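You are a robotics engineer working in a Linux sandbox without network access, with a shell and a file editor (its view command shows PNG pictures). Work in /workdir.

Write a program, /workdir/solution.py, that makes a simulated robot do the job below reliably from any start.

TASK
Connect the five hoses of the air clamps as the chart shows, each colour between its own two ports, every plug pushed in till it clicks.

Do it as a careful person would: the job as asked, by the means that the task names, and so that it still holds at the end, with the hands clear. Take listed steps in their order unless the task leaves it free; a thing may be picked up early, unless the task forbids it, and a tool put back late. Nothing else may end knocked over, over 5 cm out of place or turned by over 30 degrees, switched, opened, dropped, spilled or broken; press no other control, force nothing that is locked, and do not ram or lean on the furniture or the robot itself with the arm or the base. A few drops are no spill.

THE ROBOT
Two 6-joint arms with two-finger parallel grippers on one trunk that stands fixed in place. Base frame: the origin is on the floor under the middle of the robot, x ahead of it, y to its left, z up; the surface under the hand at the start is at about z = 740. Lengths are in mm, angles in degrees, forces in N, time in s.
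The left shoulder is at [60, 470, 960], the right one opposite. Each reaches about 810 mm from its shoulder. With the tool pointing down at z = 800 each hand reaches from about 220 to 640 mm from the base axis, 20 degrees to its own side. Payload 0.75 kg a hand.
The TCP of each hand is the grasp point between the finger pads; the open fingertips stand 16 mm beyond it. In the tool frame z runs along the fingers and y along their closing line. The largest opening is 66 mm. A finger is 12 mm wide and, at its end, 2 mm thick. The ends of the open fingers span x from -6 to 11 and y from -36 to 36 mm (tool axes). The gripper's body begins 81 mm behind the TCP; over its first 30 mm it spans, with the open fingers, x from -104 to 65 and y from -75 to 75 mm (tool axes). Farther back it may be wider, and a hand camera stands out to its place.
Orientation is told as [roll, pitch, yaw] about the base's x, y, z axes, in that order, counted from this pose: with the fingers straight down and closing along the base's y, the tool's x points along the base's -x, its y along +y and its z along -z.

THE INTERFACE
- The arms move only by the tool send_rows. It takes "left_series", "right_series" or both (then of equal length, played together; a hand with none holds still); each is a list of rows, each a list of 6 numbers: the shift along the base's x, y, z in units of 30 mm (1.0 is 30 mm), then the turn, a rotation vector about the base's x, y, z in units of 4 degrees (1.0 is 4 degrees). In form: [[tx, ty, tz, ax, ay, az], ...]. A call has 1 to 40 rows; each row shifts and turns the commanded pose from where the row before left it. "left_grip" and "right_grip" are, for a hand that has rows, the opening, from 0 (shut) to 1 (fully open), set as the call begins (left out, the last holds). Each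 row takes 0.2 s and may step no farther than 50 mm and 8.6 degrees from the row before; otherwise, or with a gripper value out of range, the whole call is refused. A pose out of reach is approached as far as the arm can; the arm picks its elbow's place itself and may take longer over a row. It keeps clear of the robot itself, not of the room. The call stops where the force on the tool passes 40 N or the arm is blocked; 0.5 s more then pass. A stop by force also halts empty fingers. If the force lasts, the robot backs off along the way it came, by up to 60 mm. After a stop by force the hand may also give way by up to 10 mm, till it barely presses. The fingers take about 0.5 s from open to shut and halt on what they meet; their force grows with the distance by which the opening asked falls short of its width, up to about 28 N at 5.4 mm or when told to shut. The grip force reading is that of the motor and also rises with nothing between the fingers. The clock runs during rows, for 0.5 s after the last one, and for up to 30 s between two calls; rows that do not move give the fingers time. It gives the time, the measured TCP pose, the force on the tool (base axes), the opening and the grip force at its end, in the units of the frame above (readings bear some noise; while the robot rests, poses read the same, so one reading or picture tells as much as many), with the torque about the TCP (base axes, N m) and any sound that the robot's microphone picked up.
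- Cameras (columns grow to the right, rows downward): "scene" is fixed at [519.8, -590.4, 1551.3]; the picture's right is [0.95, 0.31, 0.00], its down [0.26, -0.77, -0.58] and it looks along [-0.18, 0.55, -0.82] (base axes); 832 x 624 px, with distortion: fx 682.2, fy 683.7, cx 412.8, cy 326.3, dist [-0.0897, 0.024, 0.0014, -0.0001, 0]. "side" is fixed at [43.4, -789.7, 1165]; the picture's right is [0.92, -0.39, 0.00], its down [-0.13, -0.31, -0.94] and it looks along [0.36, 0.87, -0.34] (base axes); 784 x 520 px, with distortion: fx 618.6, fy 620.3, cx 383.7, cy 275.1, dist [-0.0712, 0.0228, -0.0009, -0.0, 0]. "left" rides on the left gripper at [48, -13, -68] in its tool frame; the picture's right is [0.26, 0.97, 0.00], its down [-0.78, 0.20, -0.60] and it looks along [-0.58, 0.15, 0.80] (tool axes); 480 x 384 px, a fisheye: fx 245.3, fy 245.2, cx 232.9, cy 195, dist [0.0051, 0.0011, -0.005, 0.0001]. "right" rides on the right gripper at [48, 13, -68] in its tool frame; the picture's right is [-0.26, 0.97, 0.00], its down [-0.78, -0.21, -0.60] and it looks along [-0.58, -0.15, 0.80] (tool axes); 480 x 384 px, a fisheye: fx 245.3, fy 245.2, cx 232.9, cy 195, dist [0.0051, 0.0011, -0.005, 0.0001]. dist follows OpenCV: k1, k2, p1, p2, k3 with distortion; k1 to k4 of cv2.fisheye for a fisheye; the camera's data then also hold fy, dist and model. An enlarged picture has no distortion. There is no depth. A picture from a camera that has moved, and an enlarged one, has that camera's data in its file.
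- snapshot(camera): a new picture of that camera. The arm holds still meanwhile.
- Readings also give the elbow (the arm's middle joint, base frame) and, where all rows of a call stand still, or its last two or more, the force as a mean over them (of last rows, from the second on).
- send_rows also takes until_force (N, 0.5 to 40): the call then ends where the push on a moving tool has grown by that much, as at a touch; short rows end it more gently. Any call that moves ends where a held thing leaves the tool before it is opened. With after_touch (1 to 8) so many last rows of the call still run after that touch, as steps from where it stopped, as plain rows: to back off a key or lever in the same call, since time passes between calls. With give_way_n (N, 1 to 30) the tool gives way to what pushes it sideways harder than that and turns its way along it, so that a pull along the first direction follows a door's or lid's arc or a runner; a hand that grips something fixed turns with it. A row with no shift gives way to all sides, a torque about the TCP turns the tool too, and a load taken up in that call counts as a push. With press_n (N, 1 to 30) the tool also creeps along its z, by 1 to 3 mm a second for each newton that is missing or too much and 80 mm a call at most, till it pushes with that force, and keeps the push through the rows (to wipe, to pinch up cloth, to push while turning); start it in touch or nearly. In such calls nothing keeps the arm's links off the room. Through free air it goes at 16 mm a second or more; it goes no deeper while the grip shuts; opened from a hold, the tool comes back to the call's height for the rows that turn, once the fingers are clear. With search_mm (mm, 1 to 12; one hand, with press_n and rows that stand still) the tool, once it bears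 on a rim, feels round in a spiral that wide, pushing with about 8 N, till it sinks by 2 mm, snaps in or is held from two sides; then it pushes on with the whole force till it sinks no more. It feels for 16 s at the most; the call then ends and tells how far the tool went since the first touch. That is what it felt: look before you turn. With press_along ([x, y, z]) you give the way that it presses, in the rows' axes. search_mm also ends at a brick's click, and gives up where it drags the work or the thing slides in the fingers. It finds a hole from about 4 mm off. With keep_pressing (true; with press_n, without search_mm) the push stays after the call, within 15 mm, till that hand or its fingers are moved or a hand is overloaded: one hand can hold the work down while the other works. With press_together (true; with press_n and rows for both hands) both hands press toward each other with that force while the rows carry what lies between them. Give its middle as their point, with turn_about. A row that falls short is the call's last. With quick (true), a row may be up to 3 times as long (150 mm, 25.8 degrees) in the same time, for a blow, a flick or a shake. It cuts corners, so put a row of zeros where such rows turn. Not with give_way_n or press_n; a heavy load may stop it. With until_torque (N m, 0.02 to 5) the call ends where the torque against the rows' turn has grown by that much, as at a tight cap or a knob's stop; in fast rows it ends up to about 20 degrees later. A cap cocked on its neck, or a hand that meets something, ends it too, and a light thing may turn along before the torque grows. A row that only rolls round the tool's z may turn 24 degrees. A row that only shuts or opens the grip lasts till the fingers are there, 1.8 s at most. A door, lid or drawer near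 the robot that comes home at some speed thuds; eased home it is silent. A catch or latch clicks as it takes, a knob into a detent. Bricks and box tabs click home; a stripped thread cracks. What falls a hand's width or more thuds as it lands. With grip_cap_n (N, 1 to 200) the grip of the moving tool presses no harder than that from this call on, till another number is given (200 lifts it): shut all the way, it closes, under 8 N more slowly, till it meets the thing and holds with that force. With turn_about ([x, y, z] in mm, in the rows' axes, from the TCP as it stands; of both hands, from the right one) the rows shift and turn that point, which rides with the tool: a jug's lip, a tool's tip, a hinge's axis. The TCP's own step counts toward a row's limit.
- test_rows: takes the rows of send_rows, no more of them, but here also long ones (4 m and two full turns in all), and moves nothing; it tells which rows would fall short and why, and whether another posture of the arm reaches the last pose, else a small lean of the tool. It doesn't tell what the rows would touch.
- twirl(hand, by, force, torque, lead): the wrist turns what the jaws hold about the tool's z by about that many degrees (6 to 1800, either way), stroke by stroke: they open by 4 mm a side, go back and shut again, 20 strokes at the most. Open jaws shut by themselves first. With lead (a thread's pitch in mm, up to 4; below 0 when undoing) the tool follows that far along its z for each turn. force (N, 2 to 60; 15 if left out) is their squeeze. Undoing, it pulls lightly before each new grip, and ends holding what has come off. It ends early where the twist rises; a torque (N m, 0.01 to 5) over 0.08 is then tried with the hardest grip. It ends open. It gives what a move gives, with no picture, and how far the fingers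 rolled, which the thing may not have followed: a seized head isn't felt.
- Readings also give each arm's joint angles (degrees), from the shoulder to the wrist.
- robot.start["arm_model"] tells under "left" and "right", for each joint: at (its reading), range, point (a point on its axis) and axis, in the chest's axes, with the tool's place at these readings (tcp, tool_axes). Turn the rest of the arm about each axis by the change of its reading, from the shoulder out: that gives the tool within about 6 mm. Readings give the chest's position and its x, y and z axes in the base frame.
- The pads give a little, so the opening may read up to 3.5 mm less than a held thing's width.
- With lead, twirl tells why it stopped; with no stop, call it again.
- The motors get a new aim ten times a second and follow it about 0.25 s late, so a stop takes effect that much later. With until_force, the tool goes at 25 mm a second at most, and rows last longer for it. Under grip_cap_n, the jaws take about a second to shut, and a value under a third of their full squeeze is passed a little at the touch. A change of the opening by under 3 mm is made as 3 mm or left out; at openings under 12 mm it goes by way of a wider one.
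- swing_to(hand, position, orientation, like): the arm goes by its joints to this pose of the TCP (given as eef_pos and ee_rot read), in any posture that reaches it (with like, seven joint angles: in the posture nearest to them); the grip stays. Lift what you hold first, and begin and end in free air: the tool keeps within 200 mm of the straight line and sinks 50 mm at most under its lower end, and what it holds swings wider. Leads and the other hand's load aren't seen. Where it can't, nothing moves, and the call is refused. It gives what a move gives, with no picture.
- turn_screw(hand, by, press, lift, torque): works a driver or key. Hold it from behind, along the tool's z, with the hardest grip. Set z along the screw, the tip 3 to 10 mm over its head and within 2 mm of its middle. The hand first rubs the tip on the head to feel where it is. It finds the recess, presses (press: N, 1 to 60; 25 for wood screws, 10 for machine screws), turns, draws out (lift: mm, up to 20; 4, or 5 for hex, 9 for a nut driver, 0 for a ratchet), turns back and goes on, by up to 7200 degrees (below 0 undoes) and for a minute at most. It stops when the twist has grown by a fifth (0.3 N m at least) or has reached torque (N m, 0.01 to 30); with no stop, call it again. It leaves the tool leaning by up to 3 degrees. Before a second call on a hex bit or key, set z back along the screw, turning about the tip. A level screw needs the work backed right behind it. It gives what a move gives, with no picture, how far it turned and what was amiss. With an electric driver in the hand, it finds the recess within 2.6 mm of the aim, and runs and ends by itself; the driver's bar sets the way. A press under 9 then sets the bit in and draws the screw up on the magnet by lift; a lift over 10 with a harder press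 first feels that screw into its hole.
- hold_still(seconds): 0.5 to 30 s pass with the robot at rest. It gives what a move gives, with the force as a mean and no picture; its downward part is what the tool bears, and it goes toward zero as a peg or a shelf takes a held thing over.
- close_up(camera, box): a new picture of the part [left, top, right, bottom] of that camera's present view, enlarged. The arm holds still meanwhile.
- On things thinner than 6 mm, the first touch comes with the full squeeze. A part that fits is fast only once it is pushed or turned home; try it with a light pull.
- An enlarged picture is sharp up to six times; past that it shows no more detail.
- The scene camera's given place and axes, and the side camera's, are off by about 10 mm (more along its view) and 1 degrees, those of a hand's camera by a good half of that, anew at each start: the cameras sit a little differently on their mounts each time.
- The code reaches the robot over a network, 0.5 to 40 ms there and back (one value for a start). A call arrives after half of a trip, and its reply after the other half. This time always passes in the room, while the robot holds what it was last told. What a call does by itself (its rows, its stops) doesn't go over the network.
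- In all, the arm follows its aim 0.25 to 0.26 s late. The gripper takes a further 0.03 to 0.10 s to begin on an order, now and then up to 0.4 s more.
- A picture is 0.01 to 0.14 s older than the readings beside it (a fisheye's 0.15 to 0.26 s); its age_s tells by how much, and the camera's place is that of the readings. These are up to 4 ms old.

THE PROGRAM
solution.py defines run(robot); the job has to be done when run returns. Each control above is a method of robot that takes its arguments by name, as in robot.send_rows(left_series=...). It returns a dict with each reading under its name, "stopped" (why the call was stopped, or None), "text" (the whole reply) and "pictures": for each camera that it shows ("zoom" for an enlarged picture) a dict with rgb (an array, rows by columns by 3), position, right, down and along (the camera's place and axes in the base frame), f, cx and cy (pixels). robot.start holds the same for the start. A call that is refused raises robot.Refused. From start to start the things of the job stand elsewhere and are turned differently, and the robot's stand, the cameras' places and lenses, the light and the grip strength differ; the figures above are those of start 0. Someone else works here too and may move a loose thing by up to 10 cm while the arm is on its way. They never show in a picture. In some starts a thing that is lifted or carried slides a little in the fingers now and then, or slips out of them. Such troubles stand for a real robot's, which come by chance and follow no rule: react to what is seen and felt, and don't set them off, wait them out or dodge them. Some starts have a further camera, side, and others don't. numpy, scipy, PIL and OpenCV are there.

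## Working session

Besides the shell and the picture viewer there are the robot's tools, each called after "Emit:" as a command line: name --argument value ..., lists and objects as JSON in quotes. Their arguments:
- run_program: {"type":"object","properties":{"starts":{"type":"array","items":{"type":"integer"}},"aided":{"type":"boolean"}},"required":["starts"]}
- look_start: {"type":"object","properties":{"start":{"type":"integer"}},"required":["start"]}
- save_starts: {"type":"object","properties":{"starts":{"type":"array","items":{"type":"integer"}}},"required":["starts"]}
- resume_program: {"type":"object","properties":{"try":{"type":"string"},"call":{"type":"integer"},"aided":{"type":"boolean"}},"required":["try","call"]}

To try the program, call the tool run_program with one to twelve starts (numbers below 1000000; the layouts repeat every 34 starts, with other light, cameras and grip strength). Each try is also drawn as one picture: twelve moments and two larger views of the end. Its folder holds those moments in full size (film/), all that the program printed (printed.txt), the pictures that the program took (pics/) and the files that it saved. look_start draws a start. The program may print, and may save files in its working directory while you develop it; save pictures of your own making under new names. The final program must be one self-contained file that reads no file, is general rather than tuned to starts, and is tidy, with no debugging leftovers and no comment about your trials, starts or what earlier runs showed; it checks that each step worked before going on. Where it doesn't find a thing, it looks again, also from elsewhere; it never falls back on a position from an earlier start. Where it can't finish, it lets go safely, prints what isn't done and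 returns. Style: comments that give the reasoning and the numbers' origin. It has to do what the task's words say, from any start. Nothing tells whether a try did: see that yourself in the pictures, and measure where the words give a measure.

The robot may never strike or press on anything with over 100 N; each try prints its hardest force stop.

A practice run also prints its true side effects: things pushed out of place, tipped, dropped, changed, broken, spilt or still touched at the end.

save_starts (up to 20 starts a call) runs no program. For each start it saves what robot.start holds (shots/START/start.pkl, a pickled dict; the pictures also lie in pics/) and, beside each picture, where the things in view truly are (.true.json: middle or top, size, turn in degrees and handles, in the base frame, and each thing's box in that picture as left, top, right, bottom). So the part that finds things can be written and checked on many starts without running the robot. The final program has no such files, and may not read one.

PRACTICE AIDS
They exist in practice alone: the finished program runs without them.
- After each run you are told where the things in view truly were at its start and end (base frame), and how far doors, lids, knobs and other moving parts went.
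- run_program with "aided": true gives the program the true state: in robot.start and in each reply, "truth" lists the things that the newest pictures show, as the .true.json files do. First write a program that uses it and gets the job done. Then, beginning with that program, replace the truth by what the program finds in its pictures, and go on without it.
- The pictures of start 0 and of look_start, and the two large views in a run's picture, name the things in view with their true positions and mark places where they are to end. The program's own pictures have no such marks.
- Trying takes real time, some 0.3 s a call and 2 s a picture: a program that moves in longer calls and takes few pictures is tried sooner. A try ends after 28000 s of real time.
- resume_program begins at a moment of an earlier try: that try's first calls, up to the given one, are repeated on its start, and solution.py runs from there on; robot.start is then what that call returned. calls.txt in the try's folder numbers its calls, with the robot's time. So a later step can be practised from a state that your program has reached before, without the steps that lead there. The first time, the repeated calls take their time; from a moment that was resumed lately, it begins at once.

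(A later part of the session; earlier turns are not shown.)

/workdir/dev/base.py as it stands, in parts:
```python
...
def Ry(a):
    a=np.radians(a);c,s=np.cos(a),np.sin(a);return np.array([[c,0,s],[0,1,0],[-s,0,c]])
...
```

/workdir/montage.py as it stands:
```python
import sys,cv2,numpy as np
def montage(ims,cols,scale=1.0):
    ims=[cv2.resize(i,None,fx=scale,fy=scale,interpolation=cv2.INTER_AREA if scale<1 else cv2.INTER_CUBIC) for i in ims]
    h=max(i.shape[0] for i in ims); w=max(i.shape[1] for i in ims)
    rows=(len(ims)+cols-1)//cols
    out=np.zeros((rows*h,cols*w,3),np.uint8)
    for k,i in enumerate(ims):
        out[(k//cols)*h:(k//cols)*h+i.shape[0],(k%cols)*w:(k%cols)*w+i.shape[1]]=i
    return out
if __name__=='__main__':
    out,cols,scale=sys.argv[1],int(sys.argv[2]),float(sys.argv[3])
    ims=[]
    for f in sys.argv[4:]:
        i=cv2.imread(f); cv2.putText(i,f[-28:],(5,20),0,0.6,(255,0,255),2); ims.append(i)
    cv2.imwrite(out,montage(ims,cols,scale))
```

View /workdir/tmp/a.png

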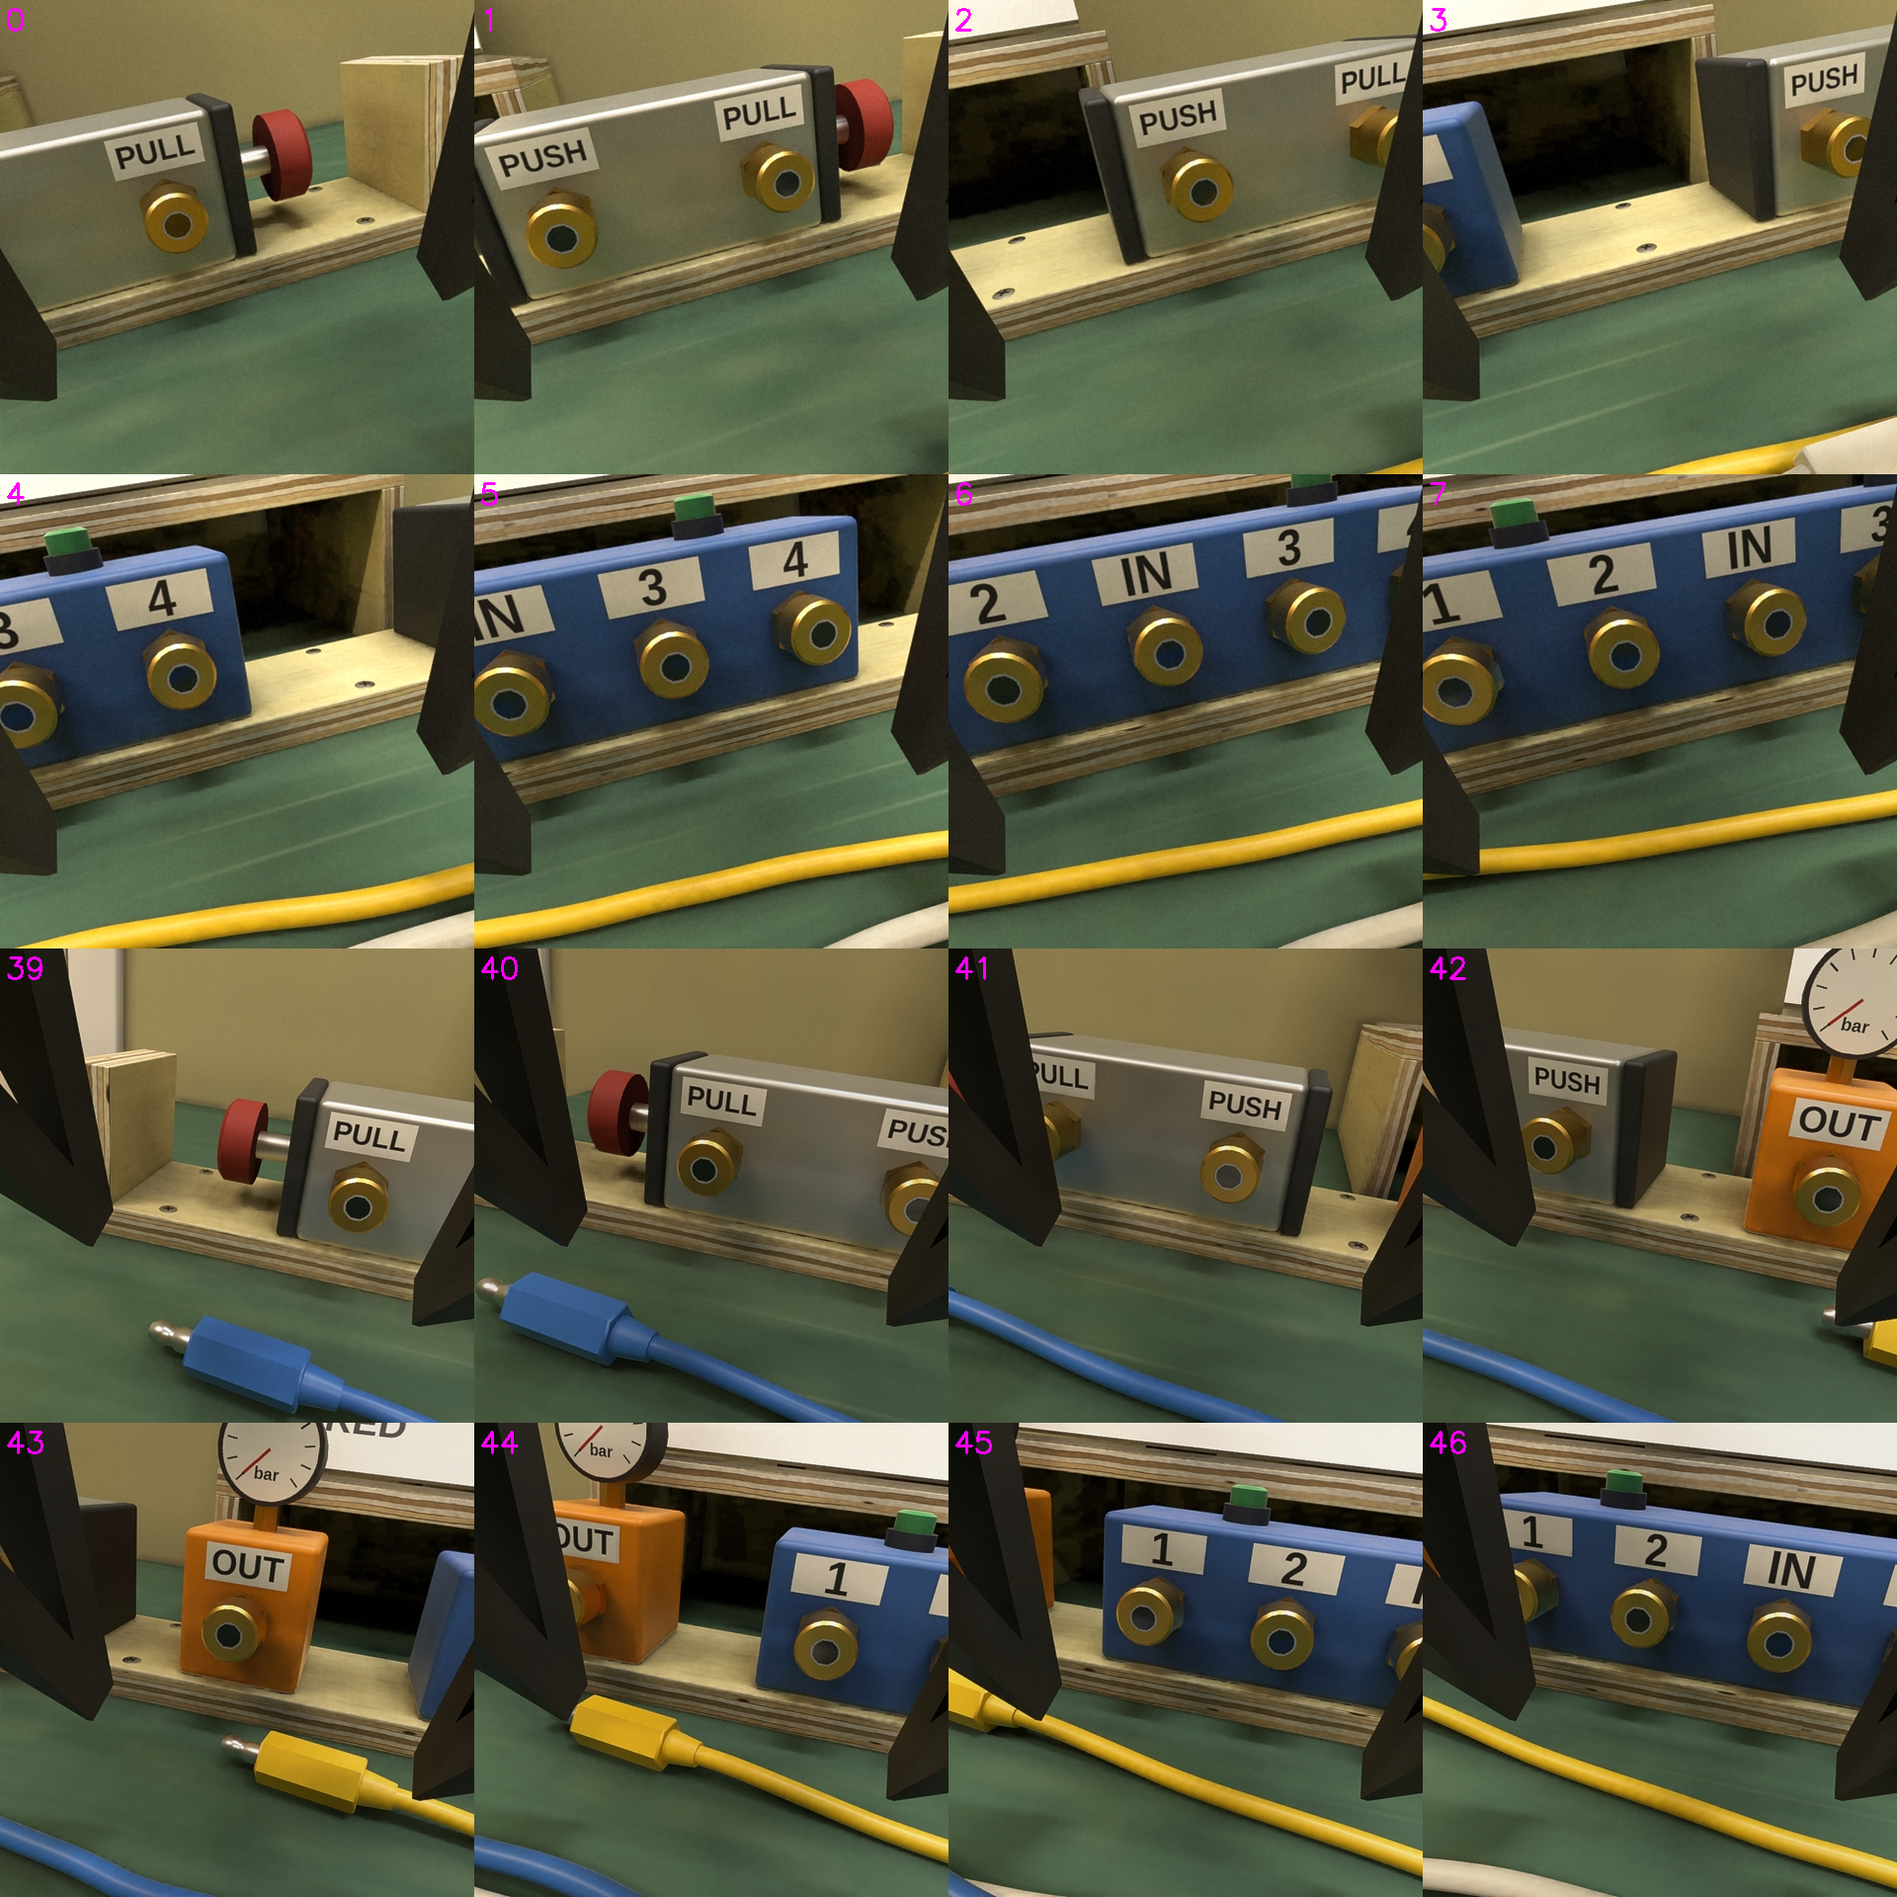

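```bash
cd /workdir; cat > dev/sfm.py <<'E'
import sys; sys.path.insert(0,'dev')
from base import *
import cv2
from scipy.optimize import least_squares
from scipy.sparse import lil_matrix
np.set_printoptions(precision=2,suppress=True,linewidth=200)
L=pickle.load(open('runs/006_start0/log.pkl','rb'))
E=[e for e in L if e[0]=='pic' and e[2]=='sv']
P=[e[4] for e in E]
def ax(p):
    M=np.stack([p['right'],p['down'],p['along']],1); U,_,V=np.linalg.svd(M); return U@V
sift=cv2.SIFT_create(contrastThreshold=0.015)
K=[];D=[]
for p in P:
    g=cv2.cvtColor(p['rgb'],cv2.COLOR_RGB2GRAY)
    k,d=sift.detectAndCompute(g,None); K.append(np.array([x.pt for x in k])-0.25); D.append(d)
def rays(p,uv): 
    r=np.c_[(uv[:,0]-p['cx'])/p['f'],(uv[:,1]-p['cy'])/p['f'],np.ones(len(uv))]; return r/np.linalg.norm(r,axis=1)[:,None]
par={}
def find(a):
    while par.setdefault(a,a)!=a: par[a]=par[par[a]]; a=par[a]
    return a
bf=cv2.BFMatcher()
for i in range(len(P)):
    for j in range(i):
        if np.linalg.norm(P[i]['position']-P[j]['position'])>130: continue
        m=[a for a,b in bf.knnMatch(D[i],D[j],k=2) if a.distance<0.8*b.distance]
        if len(m)<12: continue
        a=np.array([x.queryIdx for x in m]); b=np.array([x.trainIdx for x in m])
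        ri=rays(P[i],K[i][a]); rj=rays(P[j],K[j][b])
        wi=ri@ax(P[i]).T; wj=rj@ax(P[j]).T
        ti=(535-P[i]['position'][0])/wi[:,0]; tj=(535-P[j]['position'][0])/wj[:,0]
        Xi=P[i]['position']+wi*ti[:,None]; Xj=P[j]['position']+wj*tj[:,None]
        ok=(np.linalg.norm(Xi-Xj,axis=1)<24)&(np.linalg.norm(K[i][a]-K[j][b],axis=1)>3)
        if ok.sum()<10: continue
        a,b,ri,rj=a[ok],b[ok],ri[ok],rj[ok]
        Em,mask=cv2.findEssentialMat(ri[:,:2]/ri[:,2:],rj[:,:2]/rj[:,2:],np.eye(3),cv2.RANSAC,0.999,0.8/465)
        if mask is None or mask.sum()<10: continue
        for x,y in zip(a[mask[:,0]>0],b[mask[:,0]>0]): par[find((i,x))]=find((j,y))
tr={}
for k in list(par): tr.setdefault(find(k),[]).append(k)
tr=[t for t in tr.values() if len(t)>=3 and len(set(i for i,_ in t))==len(t)]
print(len(tr),'tracks')
X=[];obs=[]
for t in tr:
    A=np.zeros((3,3));b=np.zeros(3)
    for i,k in t:
        w=ax(P[i])@rays(P[i],K[i][k:k+1])[0]; M=np.eye(3)-np.outer(w,w); A+=M;b+=M@P[i]['position']
    if np.linalg.eigvalsh(A)[0]<0.02: continue
    x=np.linalg.solve(A,b)
    if not 470<x[0]<680: continue
    for i,k in t: obs.append((i,len(X),*K[i][k]))
    X.append(x)
X=np.array(X);obs=np.array(obs); n=len(P)
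C0=np.array([p['position'] for p in P]); A0=np.array([ax(p) for p in P]); f,cx,cy=[np.array([p[k] for p in P]) for k in('f','cx','cy')]
cam=np.zeros((n,6))
for it,sc in enumerate([8,3,1,0.5,0.4]):
    ci=obs[:,0].astype(int);pi=obs[:,1].astype(int)
    def res(v):
        c=v[:6*n].reshape(n,6);x=v[6*n:].reshape(-1,3)
        A=Rot.from_rotvec(c[:,3:]/100).as_matrix()@A0
        l=np.einsum('nij,ni->nj',A[ci],x[pi]-C0[ci]-c[ci,:3])
        r=np.c_[f[ci]*l[:,0]/l[:,2]+cx[ci]-obs[:,2],f[ci]*l[:,1]/l[:,2]+cy[ci]-obs[:,3]]
        return np.r_[r.ravel(),(c*[.03,.03,.03,.01,.01,.01]).ravel()]
    S=lil_matrix((2*len(obs)+6*n,6*n+3*len(X)),dtype=int); r=np.arange(len(obs))
    for a in range(2):
        for b in range(6): S[2*r+a,6*ci+b]=1
        for b in range(3): S[2*r+a,6*n+3*pi+b]=1
    S[2*len(obs)+np.arange(6*n),np.arange(6*n)]=1
    from scipy.optimize._numdiff import approx_derivative, group_columns
    from scipy.sparse.linalg import spsolve
    import scipy.sparse as sp
    g=group_columns(S); v=np.r_[cam.ravel(),X.ravel()]
    for k in range(8):
        r=res(v); J=approx_derivative(res,v,method='2-point',abs_step=1e-4,sparsity=(S,g))
        e=np.linalg.norm(r[:2*len(obs)].reshape(-1,2),axis=1); w=np.r_[np.repeat(1/(1+(e/sc)**2),2),np.ones(6*n)]
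        H=J.T@sp.diags(w)@J; v=v-spsolve((H+1e-4*sp.eye(H.shape[0])).tocsc(),J.T@(w*r))
    cam=v[:6*n].reshape(n,6);X=v[6*n:].reshape(-1,3)
    e=np.linalg.norm(res(v)[:2*len(obs)].reshape(-1,2),axis=1); print(sc,len(obs),np.median(e),(e<1).mean())
for i in range(n): print(i,E[i][1],C0[i],cam[i,:3],np.degrees(cam[i,3:]/100),((ci==i)&(e<1)).sum())
pickle.dump((C0+cam[:,:3],Rot.from_rotvec(cam[:,3:]/100).as_matrix()@A0,X),open('tmp/sfm.pkl','wb'))
E
time python3 dev/sfm.py
```

```text
1314 tracks
8 6827 0.4581966888431625 0.7635857624139446
3 6827 0.34454454091895015 0.8289146037791123
1 6827 0.2628789803226628 0.8527903910941849
0.5 6827 0.21315277583135298 0.8448806210634247
0.4 6827 0.19678138916766102 0.8399003954885015
0 right [ 355.9 -318.4  835.1] [-3.36  4.85  3.73] [ 0.9   0.18 -5.01] 64
1 right [ 358.6 -270.9  834.4] [-0.92 -1.87  0.89] [ 0.69  0.7  -3.96] 88
2 right [ 360.2 -221.1  832.7] [ 0.51 -3.01  0.2 ] [ 0.59  0.94 -3.86] 81
3 right [ 360.6 -161.2  832.5] [ 2.61 -5.71 -0.91] [ 0.62  1.26 -3.79] 66
4 right [ 360.3 -103.6  832.3] [  4.65 -10.11  -1.41] [ 0.63  1.74 -3.52] 52
5 right [361.5 -54.1 830.5] [  5.66 -10.67  -1.87] [ 0.63  2.07 -3.27] 89
6 right [362.7  -3.6 828. ] [  6.5  -12.19  -1.99] [ 0.59  2.44 -2.74] 84
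7 right [362.8  36.6 827.9] [  8.32 -14.38  -2.77] [ 0.62  2.73 -2.28] 68
8 right [ 345.6 -317.9  905.3] [-2.38  8.96 -2.13] [ 1.29  0.4  -4.05] 47
9 right [ 342.9 -272.1  904.7] [-2.46  1.55 -2.53] [ 1.61  0.83 -3.71] 70
10 right [ 343.  -223.8  905.5] [-1.35  0.79 -3.56] [ 1.44  1.21 -3.44] 79
11 right [ 344.2 -165.1  903.7] [ 0.39 -4.18 -4.4 ] [ 1.27  1.62 -3.34] 89
12 right [ 344.6 -103.4  902.1] [ 2.14 -6.41 -4.96] [ 0.97  2.07 -3.04] 83
13 right [345.9 -53.5 902.6] [ 3.71 -7.24 -6.16] [ 0.97  2.38 -2.62] 105
14 right [346.3  -2.5 900. ] [  4.87 -10.68  -6.41] [ 0.95  2.6  -2.12] 82
15 right [346.3  38.8 898.4] [  6.66 -12.58  -6.58] [ 0.92  2.81 -1.63] 80
16 right [ 370.8 -342.9  850.6] [-1.21  9.44  1.94] [-0.13 -0.83 -4.12] 68
17 right [ 370.7 -298.7  847.4] [-0.16  8.64  1.65] [ 1.09 -0.15 -4.52] 75
18 right [ 370.3 -249.3  846.9] [1.43 3.11 0.68] [ 1.01  0.17 -4.4 ] 65
19 right [ 371.5 -189.4  846.9] [ 2.4  -0.06 -0.21] [ 0.94  0.58 -3.89] 56
20 right [ 369.2 -131.1  847.1] [ 4.35 -3.96 -0.54] [ 0.81  1.05 -3.75] 75
21 right [369.  -81.8 845. ] [ 5.75 -4.37 -0.9 ] [ 0.82  1.38 -3.46] 94
22 right [370.1 -32.2 843.7] [ 6.33 -6.48 -1.68] [ 0.77  1.76 -2.99] 85
23 right [372.1  10.7 841.3] [ 6.76 -5.2  -2.25] [ 0.78  2.1  -2.47] 81
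24 right [ 379.3 -293.8  852.6] [-5.94  1.75  2.35] [ 1.33  0.74 -3.65] 54
25 right [ 378.6 -248.3  849.6] [-3.74 -5.75 -0.66] [ 1.03  1.13 -3.85] 62
26 right [ 379.1 -200.   847.9] [-2.94 -8.51 -0.83] [ 1.01  1.52 -3.56] 82
27 right [ 379.3 -140.   846. ] [ -1.23 -11.99  -1.66] [ 1.04  1.98 -3.46] 89
28 right [379.1 -77.4 845.7] [  0.67 -14.75  -3.07] [ 0.99  2.42 -3.07] 73
29 right [380.3 -28.7 842.5] [  2.4  -16.44  -2.87] [ 0.95  2.82 -2.7 ] 92
30 right [381.6  21.6 841.4] [  4.39 -18.01  -3.5 ] [ 0.94  3.07 -2.18] 104
31 right [ 349.9 -292.8  869.3] [2.35 5.91 0.25] [ 0.7  -0.41 -4.29] 90
32 right [ 347.7 -248.6  865.3] [2.62 1.67 0.19] [ 1.27  0.46 -4.65] 96
33 right [ 346.  -200.6  865.2] [ 4.42 -1.58 -0.9 ] [ 0.74  0.52 -4.02] 81
34 right [ 347.9 -141.1  863.4] [ 5.47 -4.17 -1.3 ] [ 0.8   0.94 -3.64] 107
35 right [348.5 -81.  863.3] [ 6.72 -5.88 -2.48] [ 0.58  1.34 -3.47] 105
36 right [349.7 -30.8 861.1] [ 7.99 -9.94 -2.79] [ 0.66  1.7  -3.26] 121
37 right [349.1  19.5 861.2] [  9.9  -11.14  -3.71] [ 0.66  2.06 -2.76] 99
38 right [348.7  60.  858.9] [ 10.77 -11.11  -3.36] [ 0.64  2.26 -2.23] 83
39 left [356.7 319.7 836. ] [-0.09 -8.4   2.67] [-0.11 -1.24  0.03] 34
40 left [358.  270.7 833.3] [ 1.39  0.26 -0.12] [ 0.02 -1.24 -1.14] 46
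41 left [360.2 223.2 832.8] [-0.71 -2.14  0.51] [-0.11 -0.95 -1.48] 50
42 left [360.3 163.2 832.1] [-0.77  5.13  2.19] [-0.12 -0.68 -1.53] 79
43 left [359.1 104.2 830.3] [-2.23  8.65  4.02] [-0.23 -0.46 -1.59] 61
44 left [359.4  53.2 828.6] [-3.14  8.95  5.  ] [-0.17 -0.31 -1.69] 59
45 left [360.1   2.  827.5] [-5.2  10.58  5.34] [-0.18 -0.06 -1.92] 68
46 left [360.4 -37.2 826.8] [-5.34 12.75  6.33] [-0.25  0.16 -1.99] 67
47 left [343.3 319.  904.2] [-1.17 -6.52 -2.91] [-0.68 -0.35 -1.92] 31
48 left [341.3 272.1 905.1] [-2.02  0.72 -2.66] [-0.75 -0.33 -1.68] 51
49 left [341.1 222.1 904.1] [-2.18  2.22 -2.23] [-0.6  -0.23 -1.64] 75
50 left [342.2 162.9 903.2] [-3.34  6.56 -0.84] [-0.61 -0.21 -1.8 ] 92
51 left [343.3 103.4 901. ] [-4.52  8.72  1.43] [-0.53  0.01 -1.94] 80
52 left [343.3  54.8 901. ] [-4.68 11.39  2.01] [-0.51  0.07 -2.03] 94
53 left [342.9   4.5 900.1] [-5.9  11.86  2.69] [-0.48  0.18 -2.25] 91
54 left [346.  -36.4 898.9] [-7.53 12.43  4.16] [-0.45  0.37 -2.4 ] 73
55 left [378.9 295.1 850.3] [-3.1  -5.83 -1.02] [ 0.29 -0.5  -1.68] 34
56 left [376.8 248.6 847.7] [-0.44  0.91  0.1 ] [-0.02 -0.27 -1.3 ] 38
57 left [376.8 197.4 848. ] [-2.36  2.92  0.92] [-0.07 -0.34 -1.55] 59
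58 left [378.4 138.5 847.1] [-4.73  5.24  2.09] [-0.11 -0.31 -1.68] 45
59 left [378.3  78.7 845.5] [-4.73  9.51  3.59] [-0.16  0.15 -1.65] 86
60 left [379.   28.6 843.9] [-6.4   9.55  5.05] [-0.17  0.29 -1.79] 83
61 left [378.4 -21.6 841.9] [-6.6  11.21  5.93] [-0.19  0.5  -2.03] 80
62 left [370.  346.2 848.4] [ -1.01 -11.14   0.34] [-0.22 -0.92 -3.22] 60
63 left [367.  299.8 846.4] [-0.25 -3.47 -0.94] [-1.32 -0.4  -0.54] 61
64 left [367.3 251.4 847.1] [ 0.12 -0.4  -0.11] [-0.58 -0.61 -1.23] 47
65 left [368.9 192.2 847.8] [-1.25  5.49  0.97] [-0.55 -0.68 -1.44] 64
66 left [368.8 133.1 846.3] [-2.79  6.49  2.32] [-0.49 -0.58 -1.62] 72
67 left [368.1  82.9 844.9] [-2.91  7.23  3.37] [-0.59 -0.47 -1.78] 63
68 left [369.8  31.4 843.6] [-4.26 10.99  4.49] [-0.47 -0.39 -1.87] 60
69 left [371.1  -9.  841.1] [-4.78 11.42  6.26] [-0.51 -0.2  -1.92] 60
70 left [348.4 294.  867.2] [ 0.3  -6.9  -3.37] [ 0.19 -1.18 -1.66] 54
71 left [345.6 247.8 866.5] [ 1.7   0.47 -1.5 ] [-0.65 -0.86 -0.23] 72
72 left [344.8 201.2 865.4] [ 0.55  1.11 -0.21] [-0.21 -1.26 -1.12] 78
73 left [346.7 140.6 864.4] [-0.93  7.52  0.32] [-0.01 -1.29 -1.5 ] 88
74 left [346.   80.5 862.3] [-1.22  9.23  1.79] [-0.16 -1.03 -1.43] 113
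75 left [349.3  31.7 860.4] [-2.93 10.69  3.49] [-0.21 -0.84 -1.45] 82
76 left [349.  -17.9 859.4] [-3.51 12.22  4.41] [-0.2  -0.69 -1.56] 65
77 left [349.7 -58.  859.2] [-4.79 14.39  4.48] [-0.17 -0.52 -1.9 ] 55
real	0m21.871s
user	0m24.280s
sys	0m1.224s
```

```bash
cd /workdir; cat > dev/geo1.py <<'E'
import sys; sys.path.insert(0,'dev')
from base import *
import cv2
np.set_printoptions(precision=2,suppress=True,linewidth=200)
L=pickle.load(open('runs/006_start0/log.pkl','rb'))
P=[e[4] for e in L if e[0]=='pic' and e[2]=='sv']
C,A,X=pickle.load(open('tmp/sfm.pkl','rb'))
det=[]
for i,p in enumerate(P):
    hsv=cv2.cvtColor(cv2.GaussianBlur(p['rgb'],(0,0),0.7),cv2.COLOR_RGB2HSV)
    m=((hsv[...,1]>130)&(hsv[...,0]>12)&(hsv[...,0]<35)).astype(np.uint8)
    cs,hi=cv2.findContours(m,cv2.RETR_CCOMP,cv2.CHAIN_APPROX_NONE)
    for c,h in zip(cs,hi[0]):
        if h[3]<0 or len(c)<40: continue
        (x,y),(a,b),t=cv2.fitEllipse(c)
        if abs(np.pi*a*b/4/cv2.contourArea(c)-1)>0.02 or max(a,b)>60: continue
        w=A[i]@[(x-p['cx'])/p['f'],(y-p['cy'])/p['f'],1]
        det.append((i,x,y,max(a,b),*(C[i]+w*(515-C[i][0])/w[0]),*w))
det=np.array(det); det=det[np.argsort(det[:,5])]
gs=np.split(det,np.where(np.diff(det[:,5])>12)[0]+1)
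out=[]
for g in gs:
    if len(g)<3: continue
    M=np.zeros((3,3));b=np.zeros(3)
    for d in g:
        w=d[7:]/np.linalg.norm(d[7:]); m=np.eye(3)-np.outer(w,w); M+=m;b+=m@C[int(d[0])]
    x=np.linalg.solve(M,b)
    r=[np.linalg.norm(np.cross(x-C[int(d[0])],d[7:]/np.linalg.norm(d[7:]))) for d in g]
    print(len(g),x,np.median(r),np.median([d[3]/465.4*((x-C[int(d[0])])@A[int(d[0])][:,2]) for d in g])); out.append(x)
print(np.diff(np.array(out)[:,1]))
pickle.dump(np.array(out),open('tmp/holes.pkl','wb'))
E
python3 dev/geo1.py
```

```text
9 [ 483.93 -323.33  795.22] 0.035151745033755774 9.536564734502031
13 [ 485.36 -256.28  794.22] 0.04286374317626805 9.5264553320561
23 [492.66 -99.99 790.03] 20.05101802122127 9.944740346275395
18 [490.04 -36.06 791.06] 0.041414731867942735 9.606299039210572
20 [491.1    7.98 790.36] 0.04508180863746097 9.792995265195957
15 [492.11  52.09 789.66] 0.047381642904466816 9.72514998123699
12 [493.98 141.24 788.3 ] 0.04931517604116218 9.97016924742087
12 [495.92 232.37 786.9 ] 0.03395682914801791 9.888292392677043
11 [497.41 299.58 785.89] 0.0617969481659894 10.028382489876195
[ 67.04 156.29  63.94  44.03  44.11  89.15  91.14  67.21]
```

```bash
cd /workdir; cat > dev/geo2.py <<'E'
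import sys; sys.path.insert(0,'dev')
from base import *
import cv2
from montage import montage
np.set_printoptions(precision=2,suppress=True,linewidth=200)
L=pickle.load(open('runs/006_start0/log.pkl','rb'))
P=[e[4] for e in L if e[0]=='pic' and e[2]=='sv']
C,A,X=pickle.load(open('tmp/sfm.pkl','rb')); H=pickle.load(open('tmp/holes.pkl','rb'))
o=H[3]; ey=H[-1]-H[0]; ey/=np.linalg.norm(ey); ex=np.cross(ey,[0,0,1]); ex/=np.linalg.norm(ex); F=np.stack([ex,ey,np.cross(ex,ey)],1)
Y=(X-o)@F
s=(abs(Y[:,1])<105)&(Y[:,2]>5)&(Y[:,2]<32)&(Y[:,0]>8)&(Y[:,0]<25)
Z=Y[s]
for k in range(5):
    c=np.polyfit(Z[:,2],Z[:,0],1); r=Z[:,0]-np.polyval(c,Z[:,2]); Z=Z[abs(r)<2.5*r.std()]
print(c,len(Z),r.std())
F=F@Ry(np.degrees(np.arctan(c[0]))); Y=(X-o)@F
print((H-o)@F)
img=np.zeros((800,1000,3),np.uint8)
for y in Y: cv2.circle(img,(int(300+y[0]*5),int(500-y[2]*5)),1,(255,255,255),-1)
for g in range(-60,140,10): cv2.line(img,(300+g*5,0),(300+g*5,799),(0,60,0)); cv2.line(img,(0,500-g*5),(999,500-g*5),(0,60,0))
cv2.line(img,(300,0),(300,799),(0,0,160));cv2.line(img,(0,500),(999,500),(0,0,160))
C=(C-o)@F; A=F.T@A
pickle.dump((C,A,Y),open('tmp/sfm2.pkl','wb'))
def rect(i,x,y0,sc=10,w=50,z0=38,h=75):
    yy,zz=np.meshgrid(y0+w/2-np.arange(w*sc)/sc,z0-np.arange(h*sc)/sc)
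    l=(np.stack([0*yy+x,yy,zz],-1)-C[i])@A[i]; p=P[i]
    im=cv2.remap(p['rgb'][...,::-1],(p['f']*l[...,0]/l[...,2]+p['cx']).astype('f4'),(p['f']*l[...,1]/l[...,2]+p['cy']).astype('f4'),cv2.INTER_CUBIC)
    for g in range(0,w*sc,5*sc): im[::4,g]=(255,0,255)
    for g in range((z0%5)*sc,h*sc,5*sc): im[g,::4]=(255,0,255)
    im[z0*sc,:]=(0,0,255)
    return im
cv2.imwrite('tmp/a.png',montage([img[50:,200:700],rect(6,c[1],0),rect(6,0,0),rect(2,c[1],-220),rect(43,c[1],177.3),rect(39,c[1],335.6),rect(41,c[1],268.4),rect(0,c[1],-287)],4))
E
PYTHONPATH=. python3 dev/geo2.py
```

```text
Traceback (most recent call last):
  File "/workdir/dev/geo2.py", line 3, in <module>
    import cv2
ModuleNotFoundError: No module named 'cv2'
```

View /workdir/tmp/a.png

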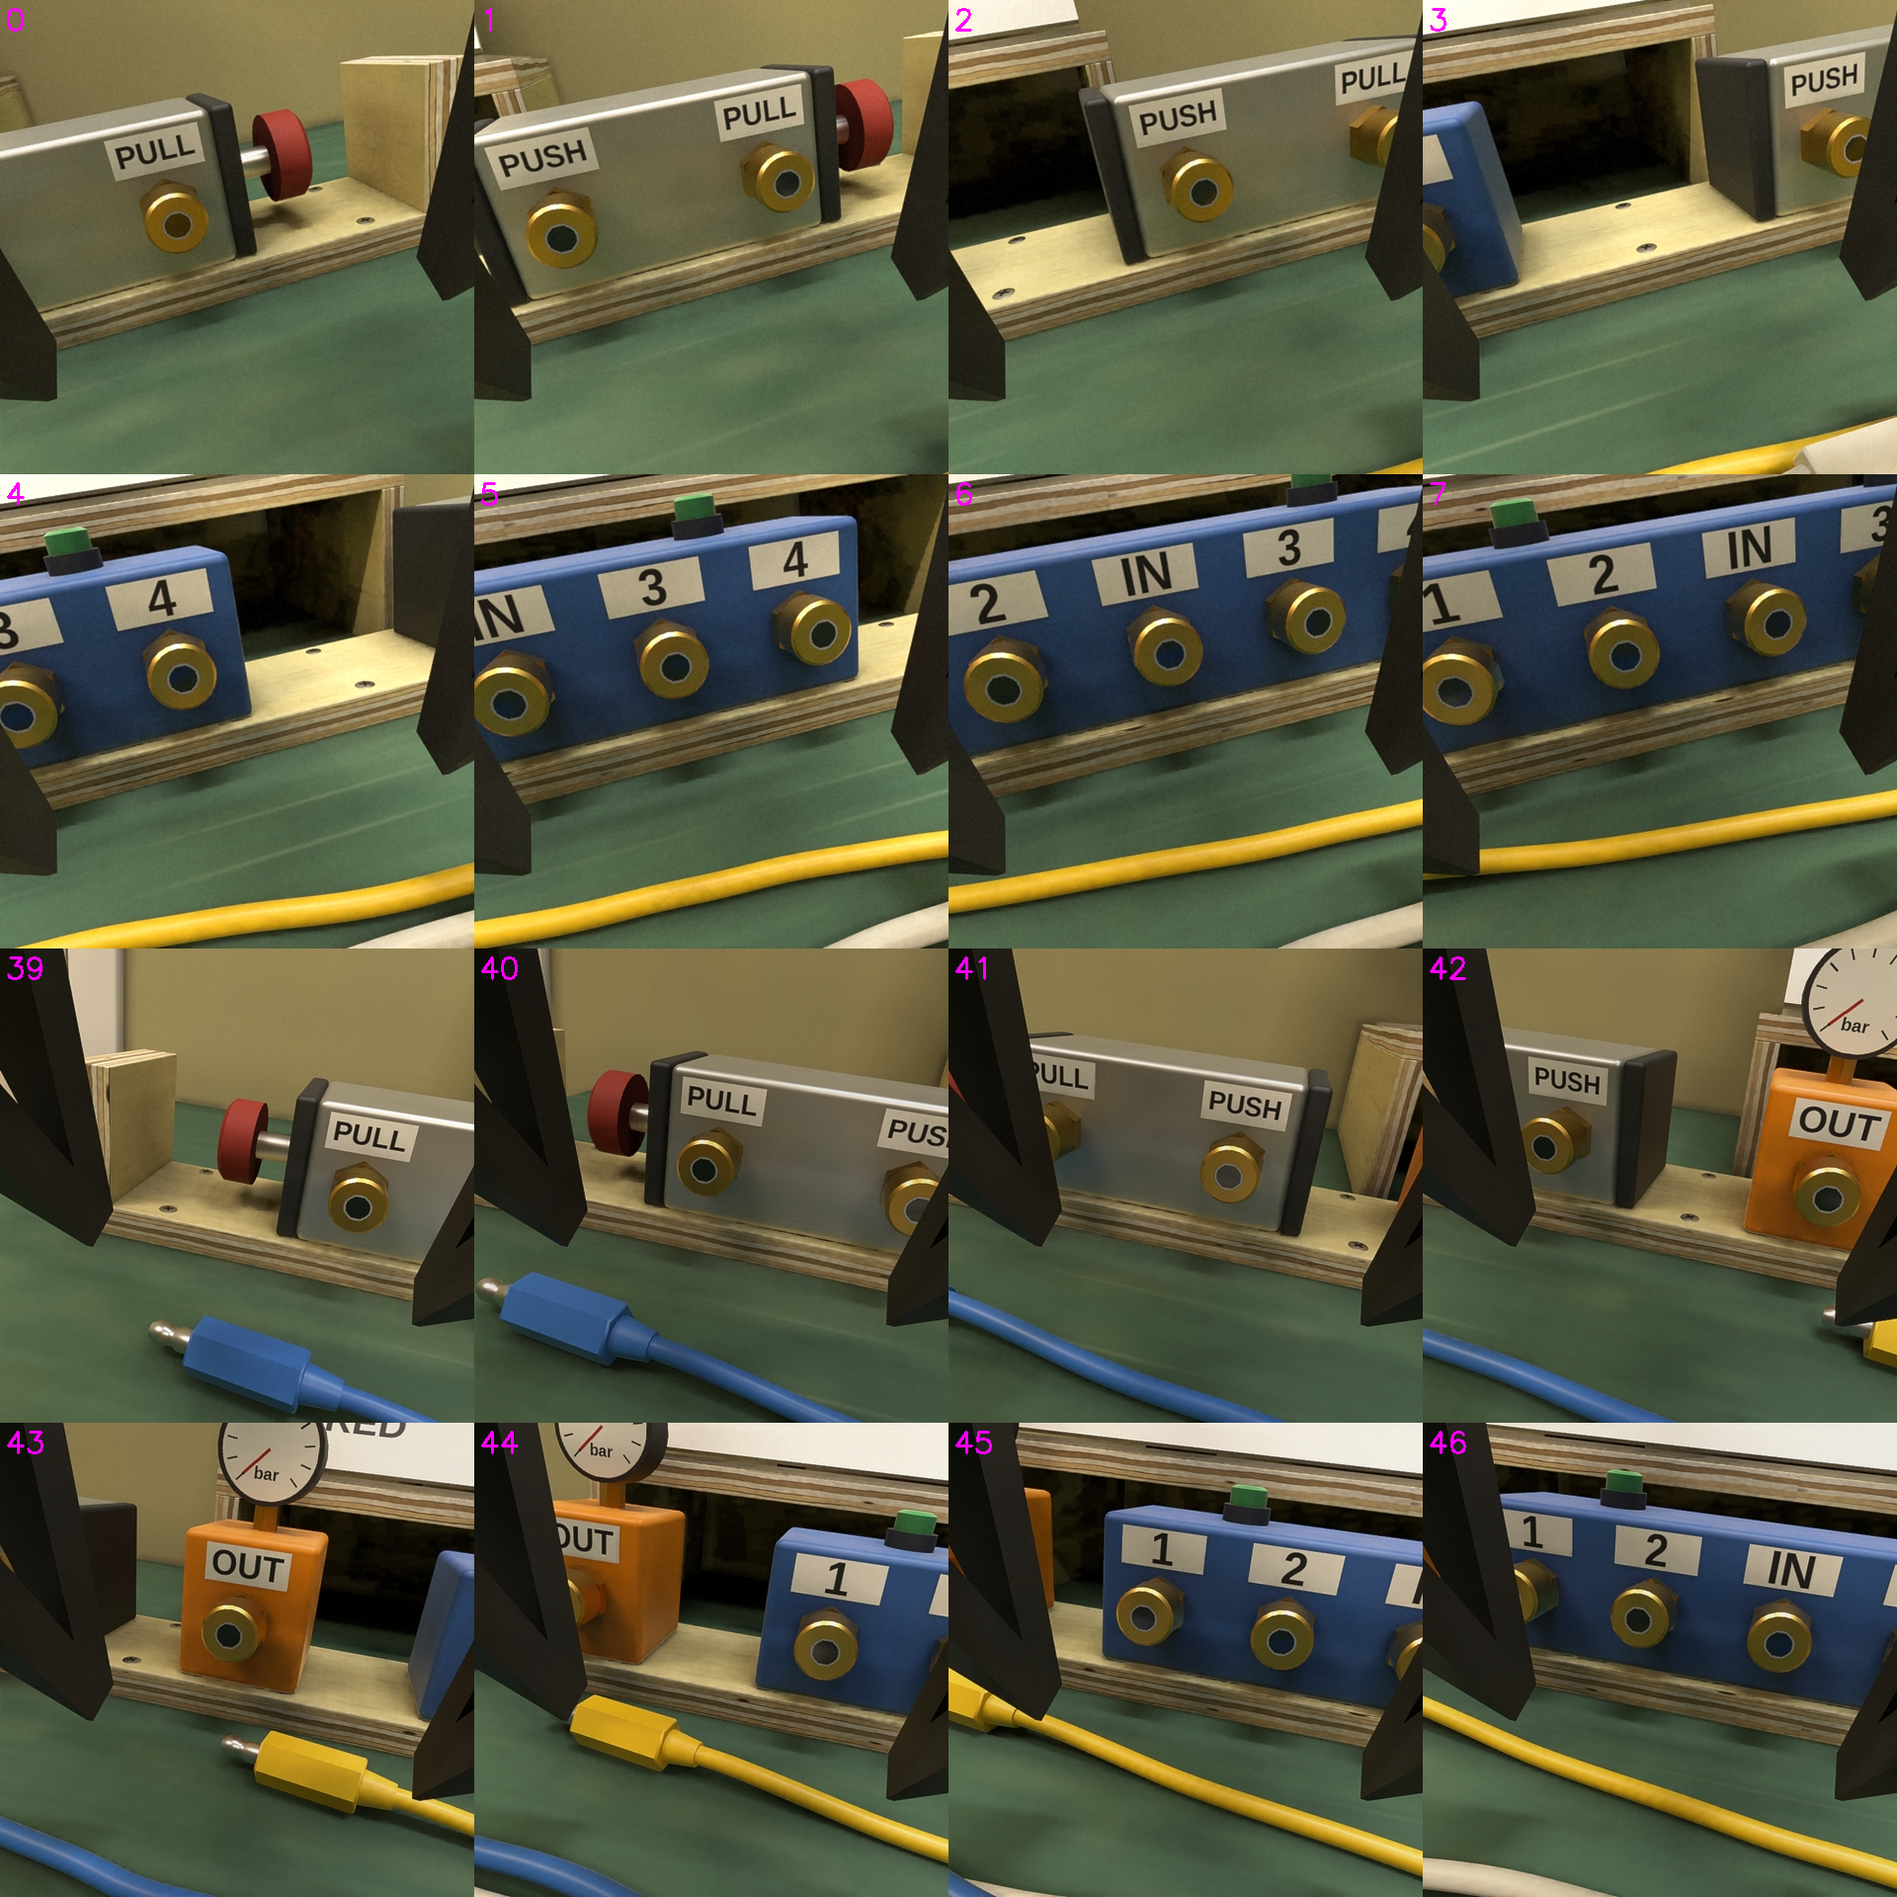

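```bash
cd /workdir; cp montage.py dev/; python3 dev/geo2.py
```

```text
[-0.01 17.06] 125 0.26390502060569226
[[   0.11 -287.37   -0.14]
 [   0.09 -220.3    -0.14]
 [   3.99  -63.84   -2.01]
 [   0.      0.      0.  ]
 [   0.11   44.05   -0.04]
 [   0.17   88.18   -0.08]
 [   0.11  177.36   -0.1 ]
 [   0.08  268.53   -0.14]
 [   0.11  335.76   -0.14]]
```

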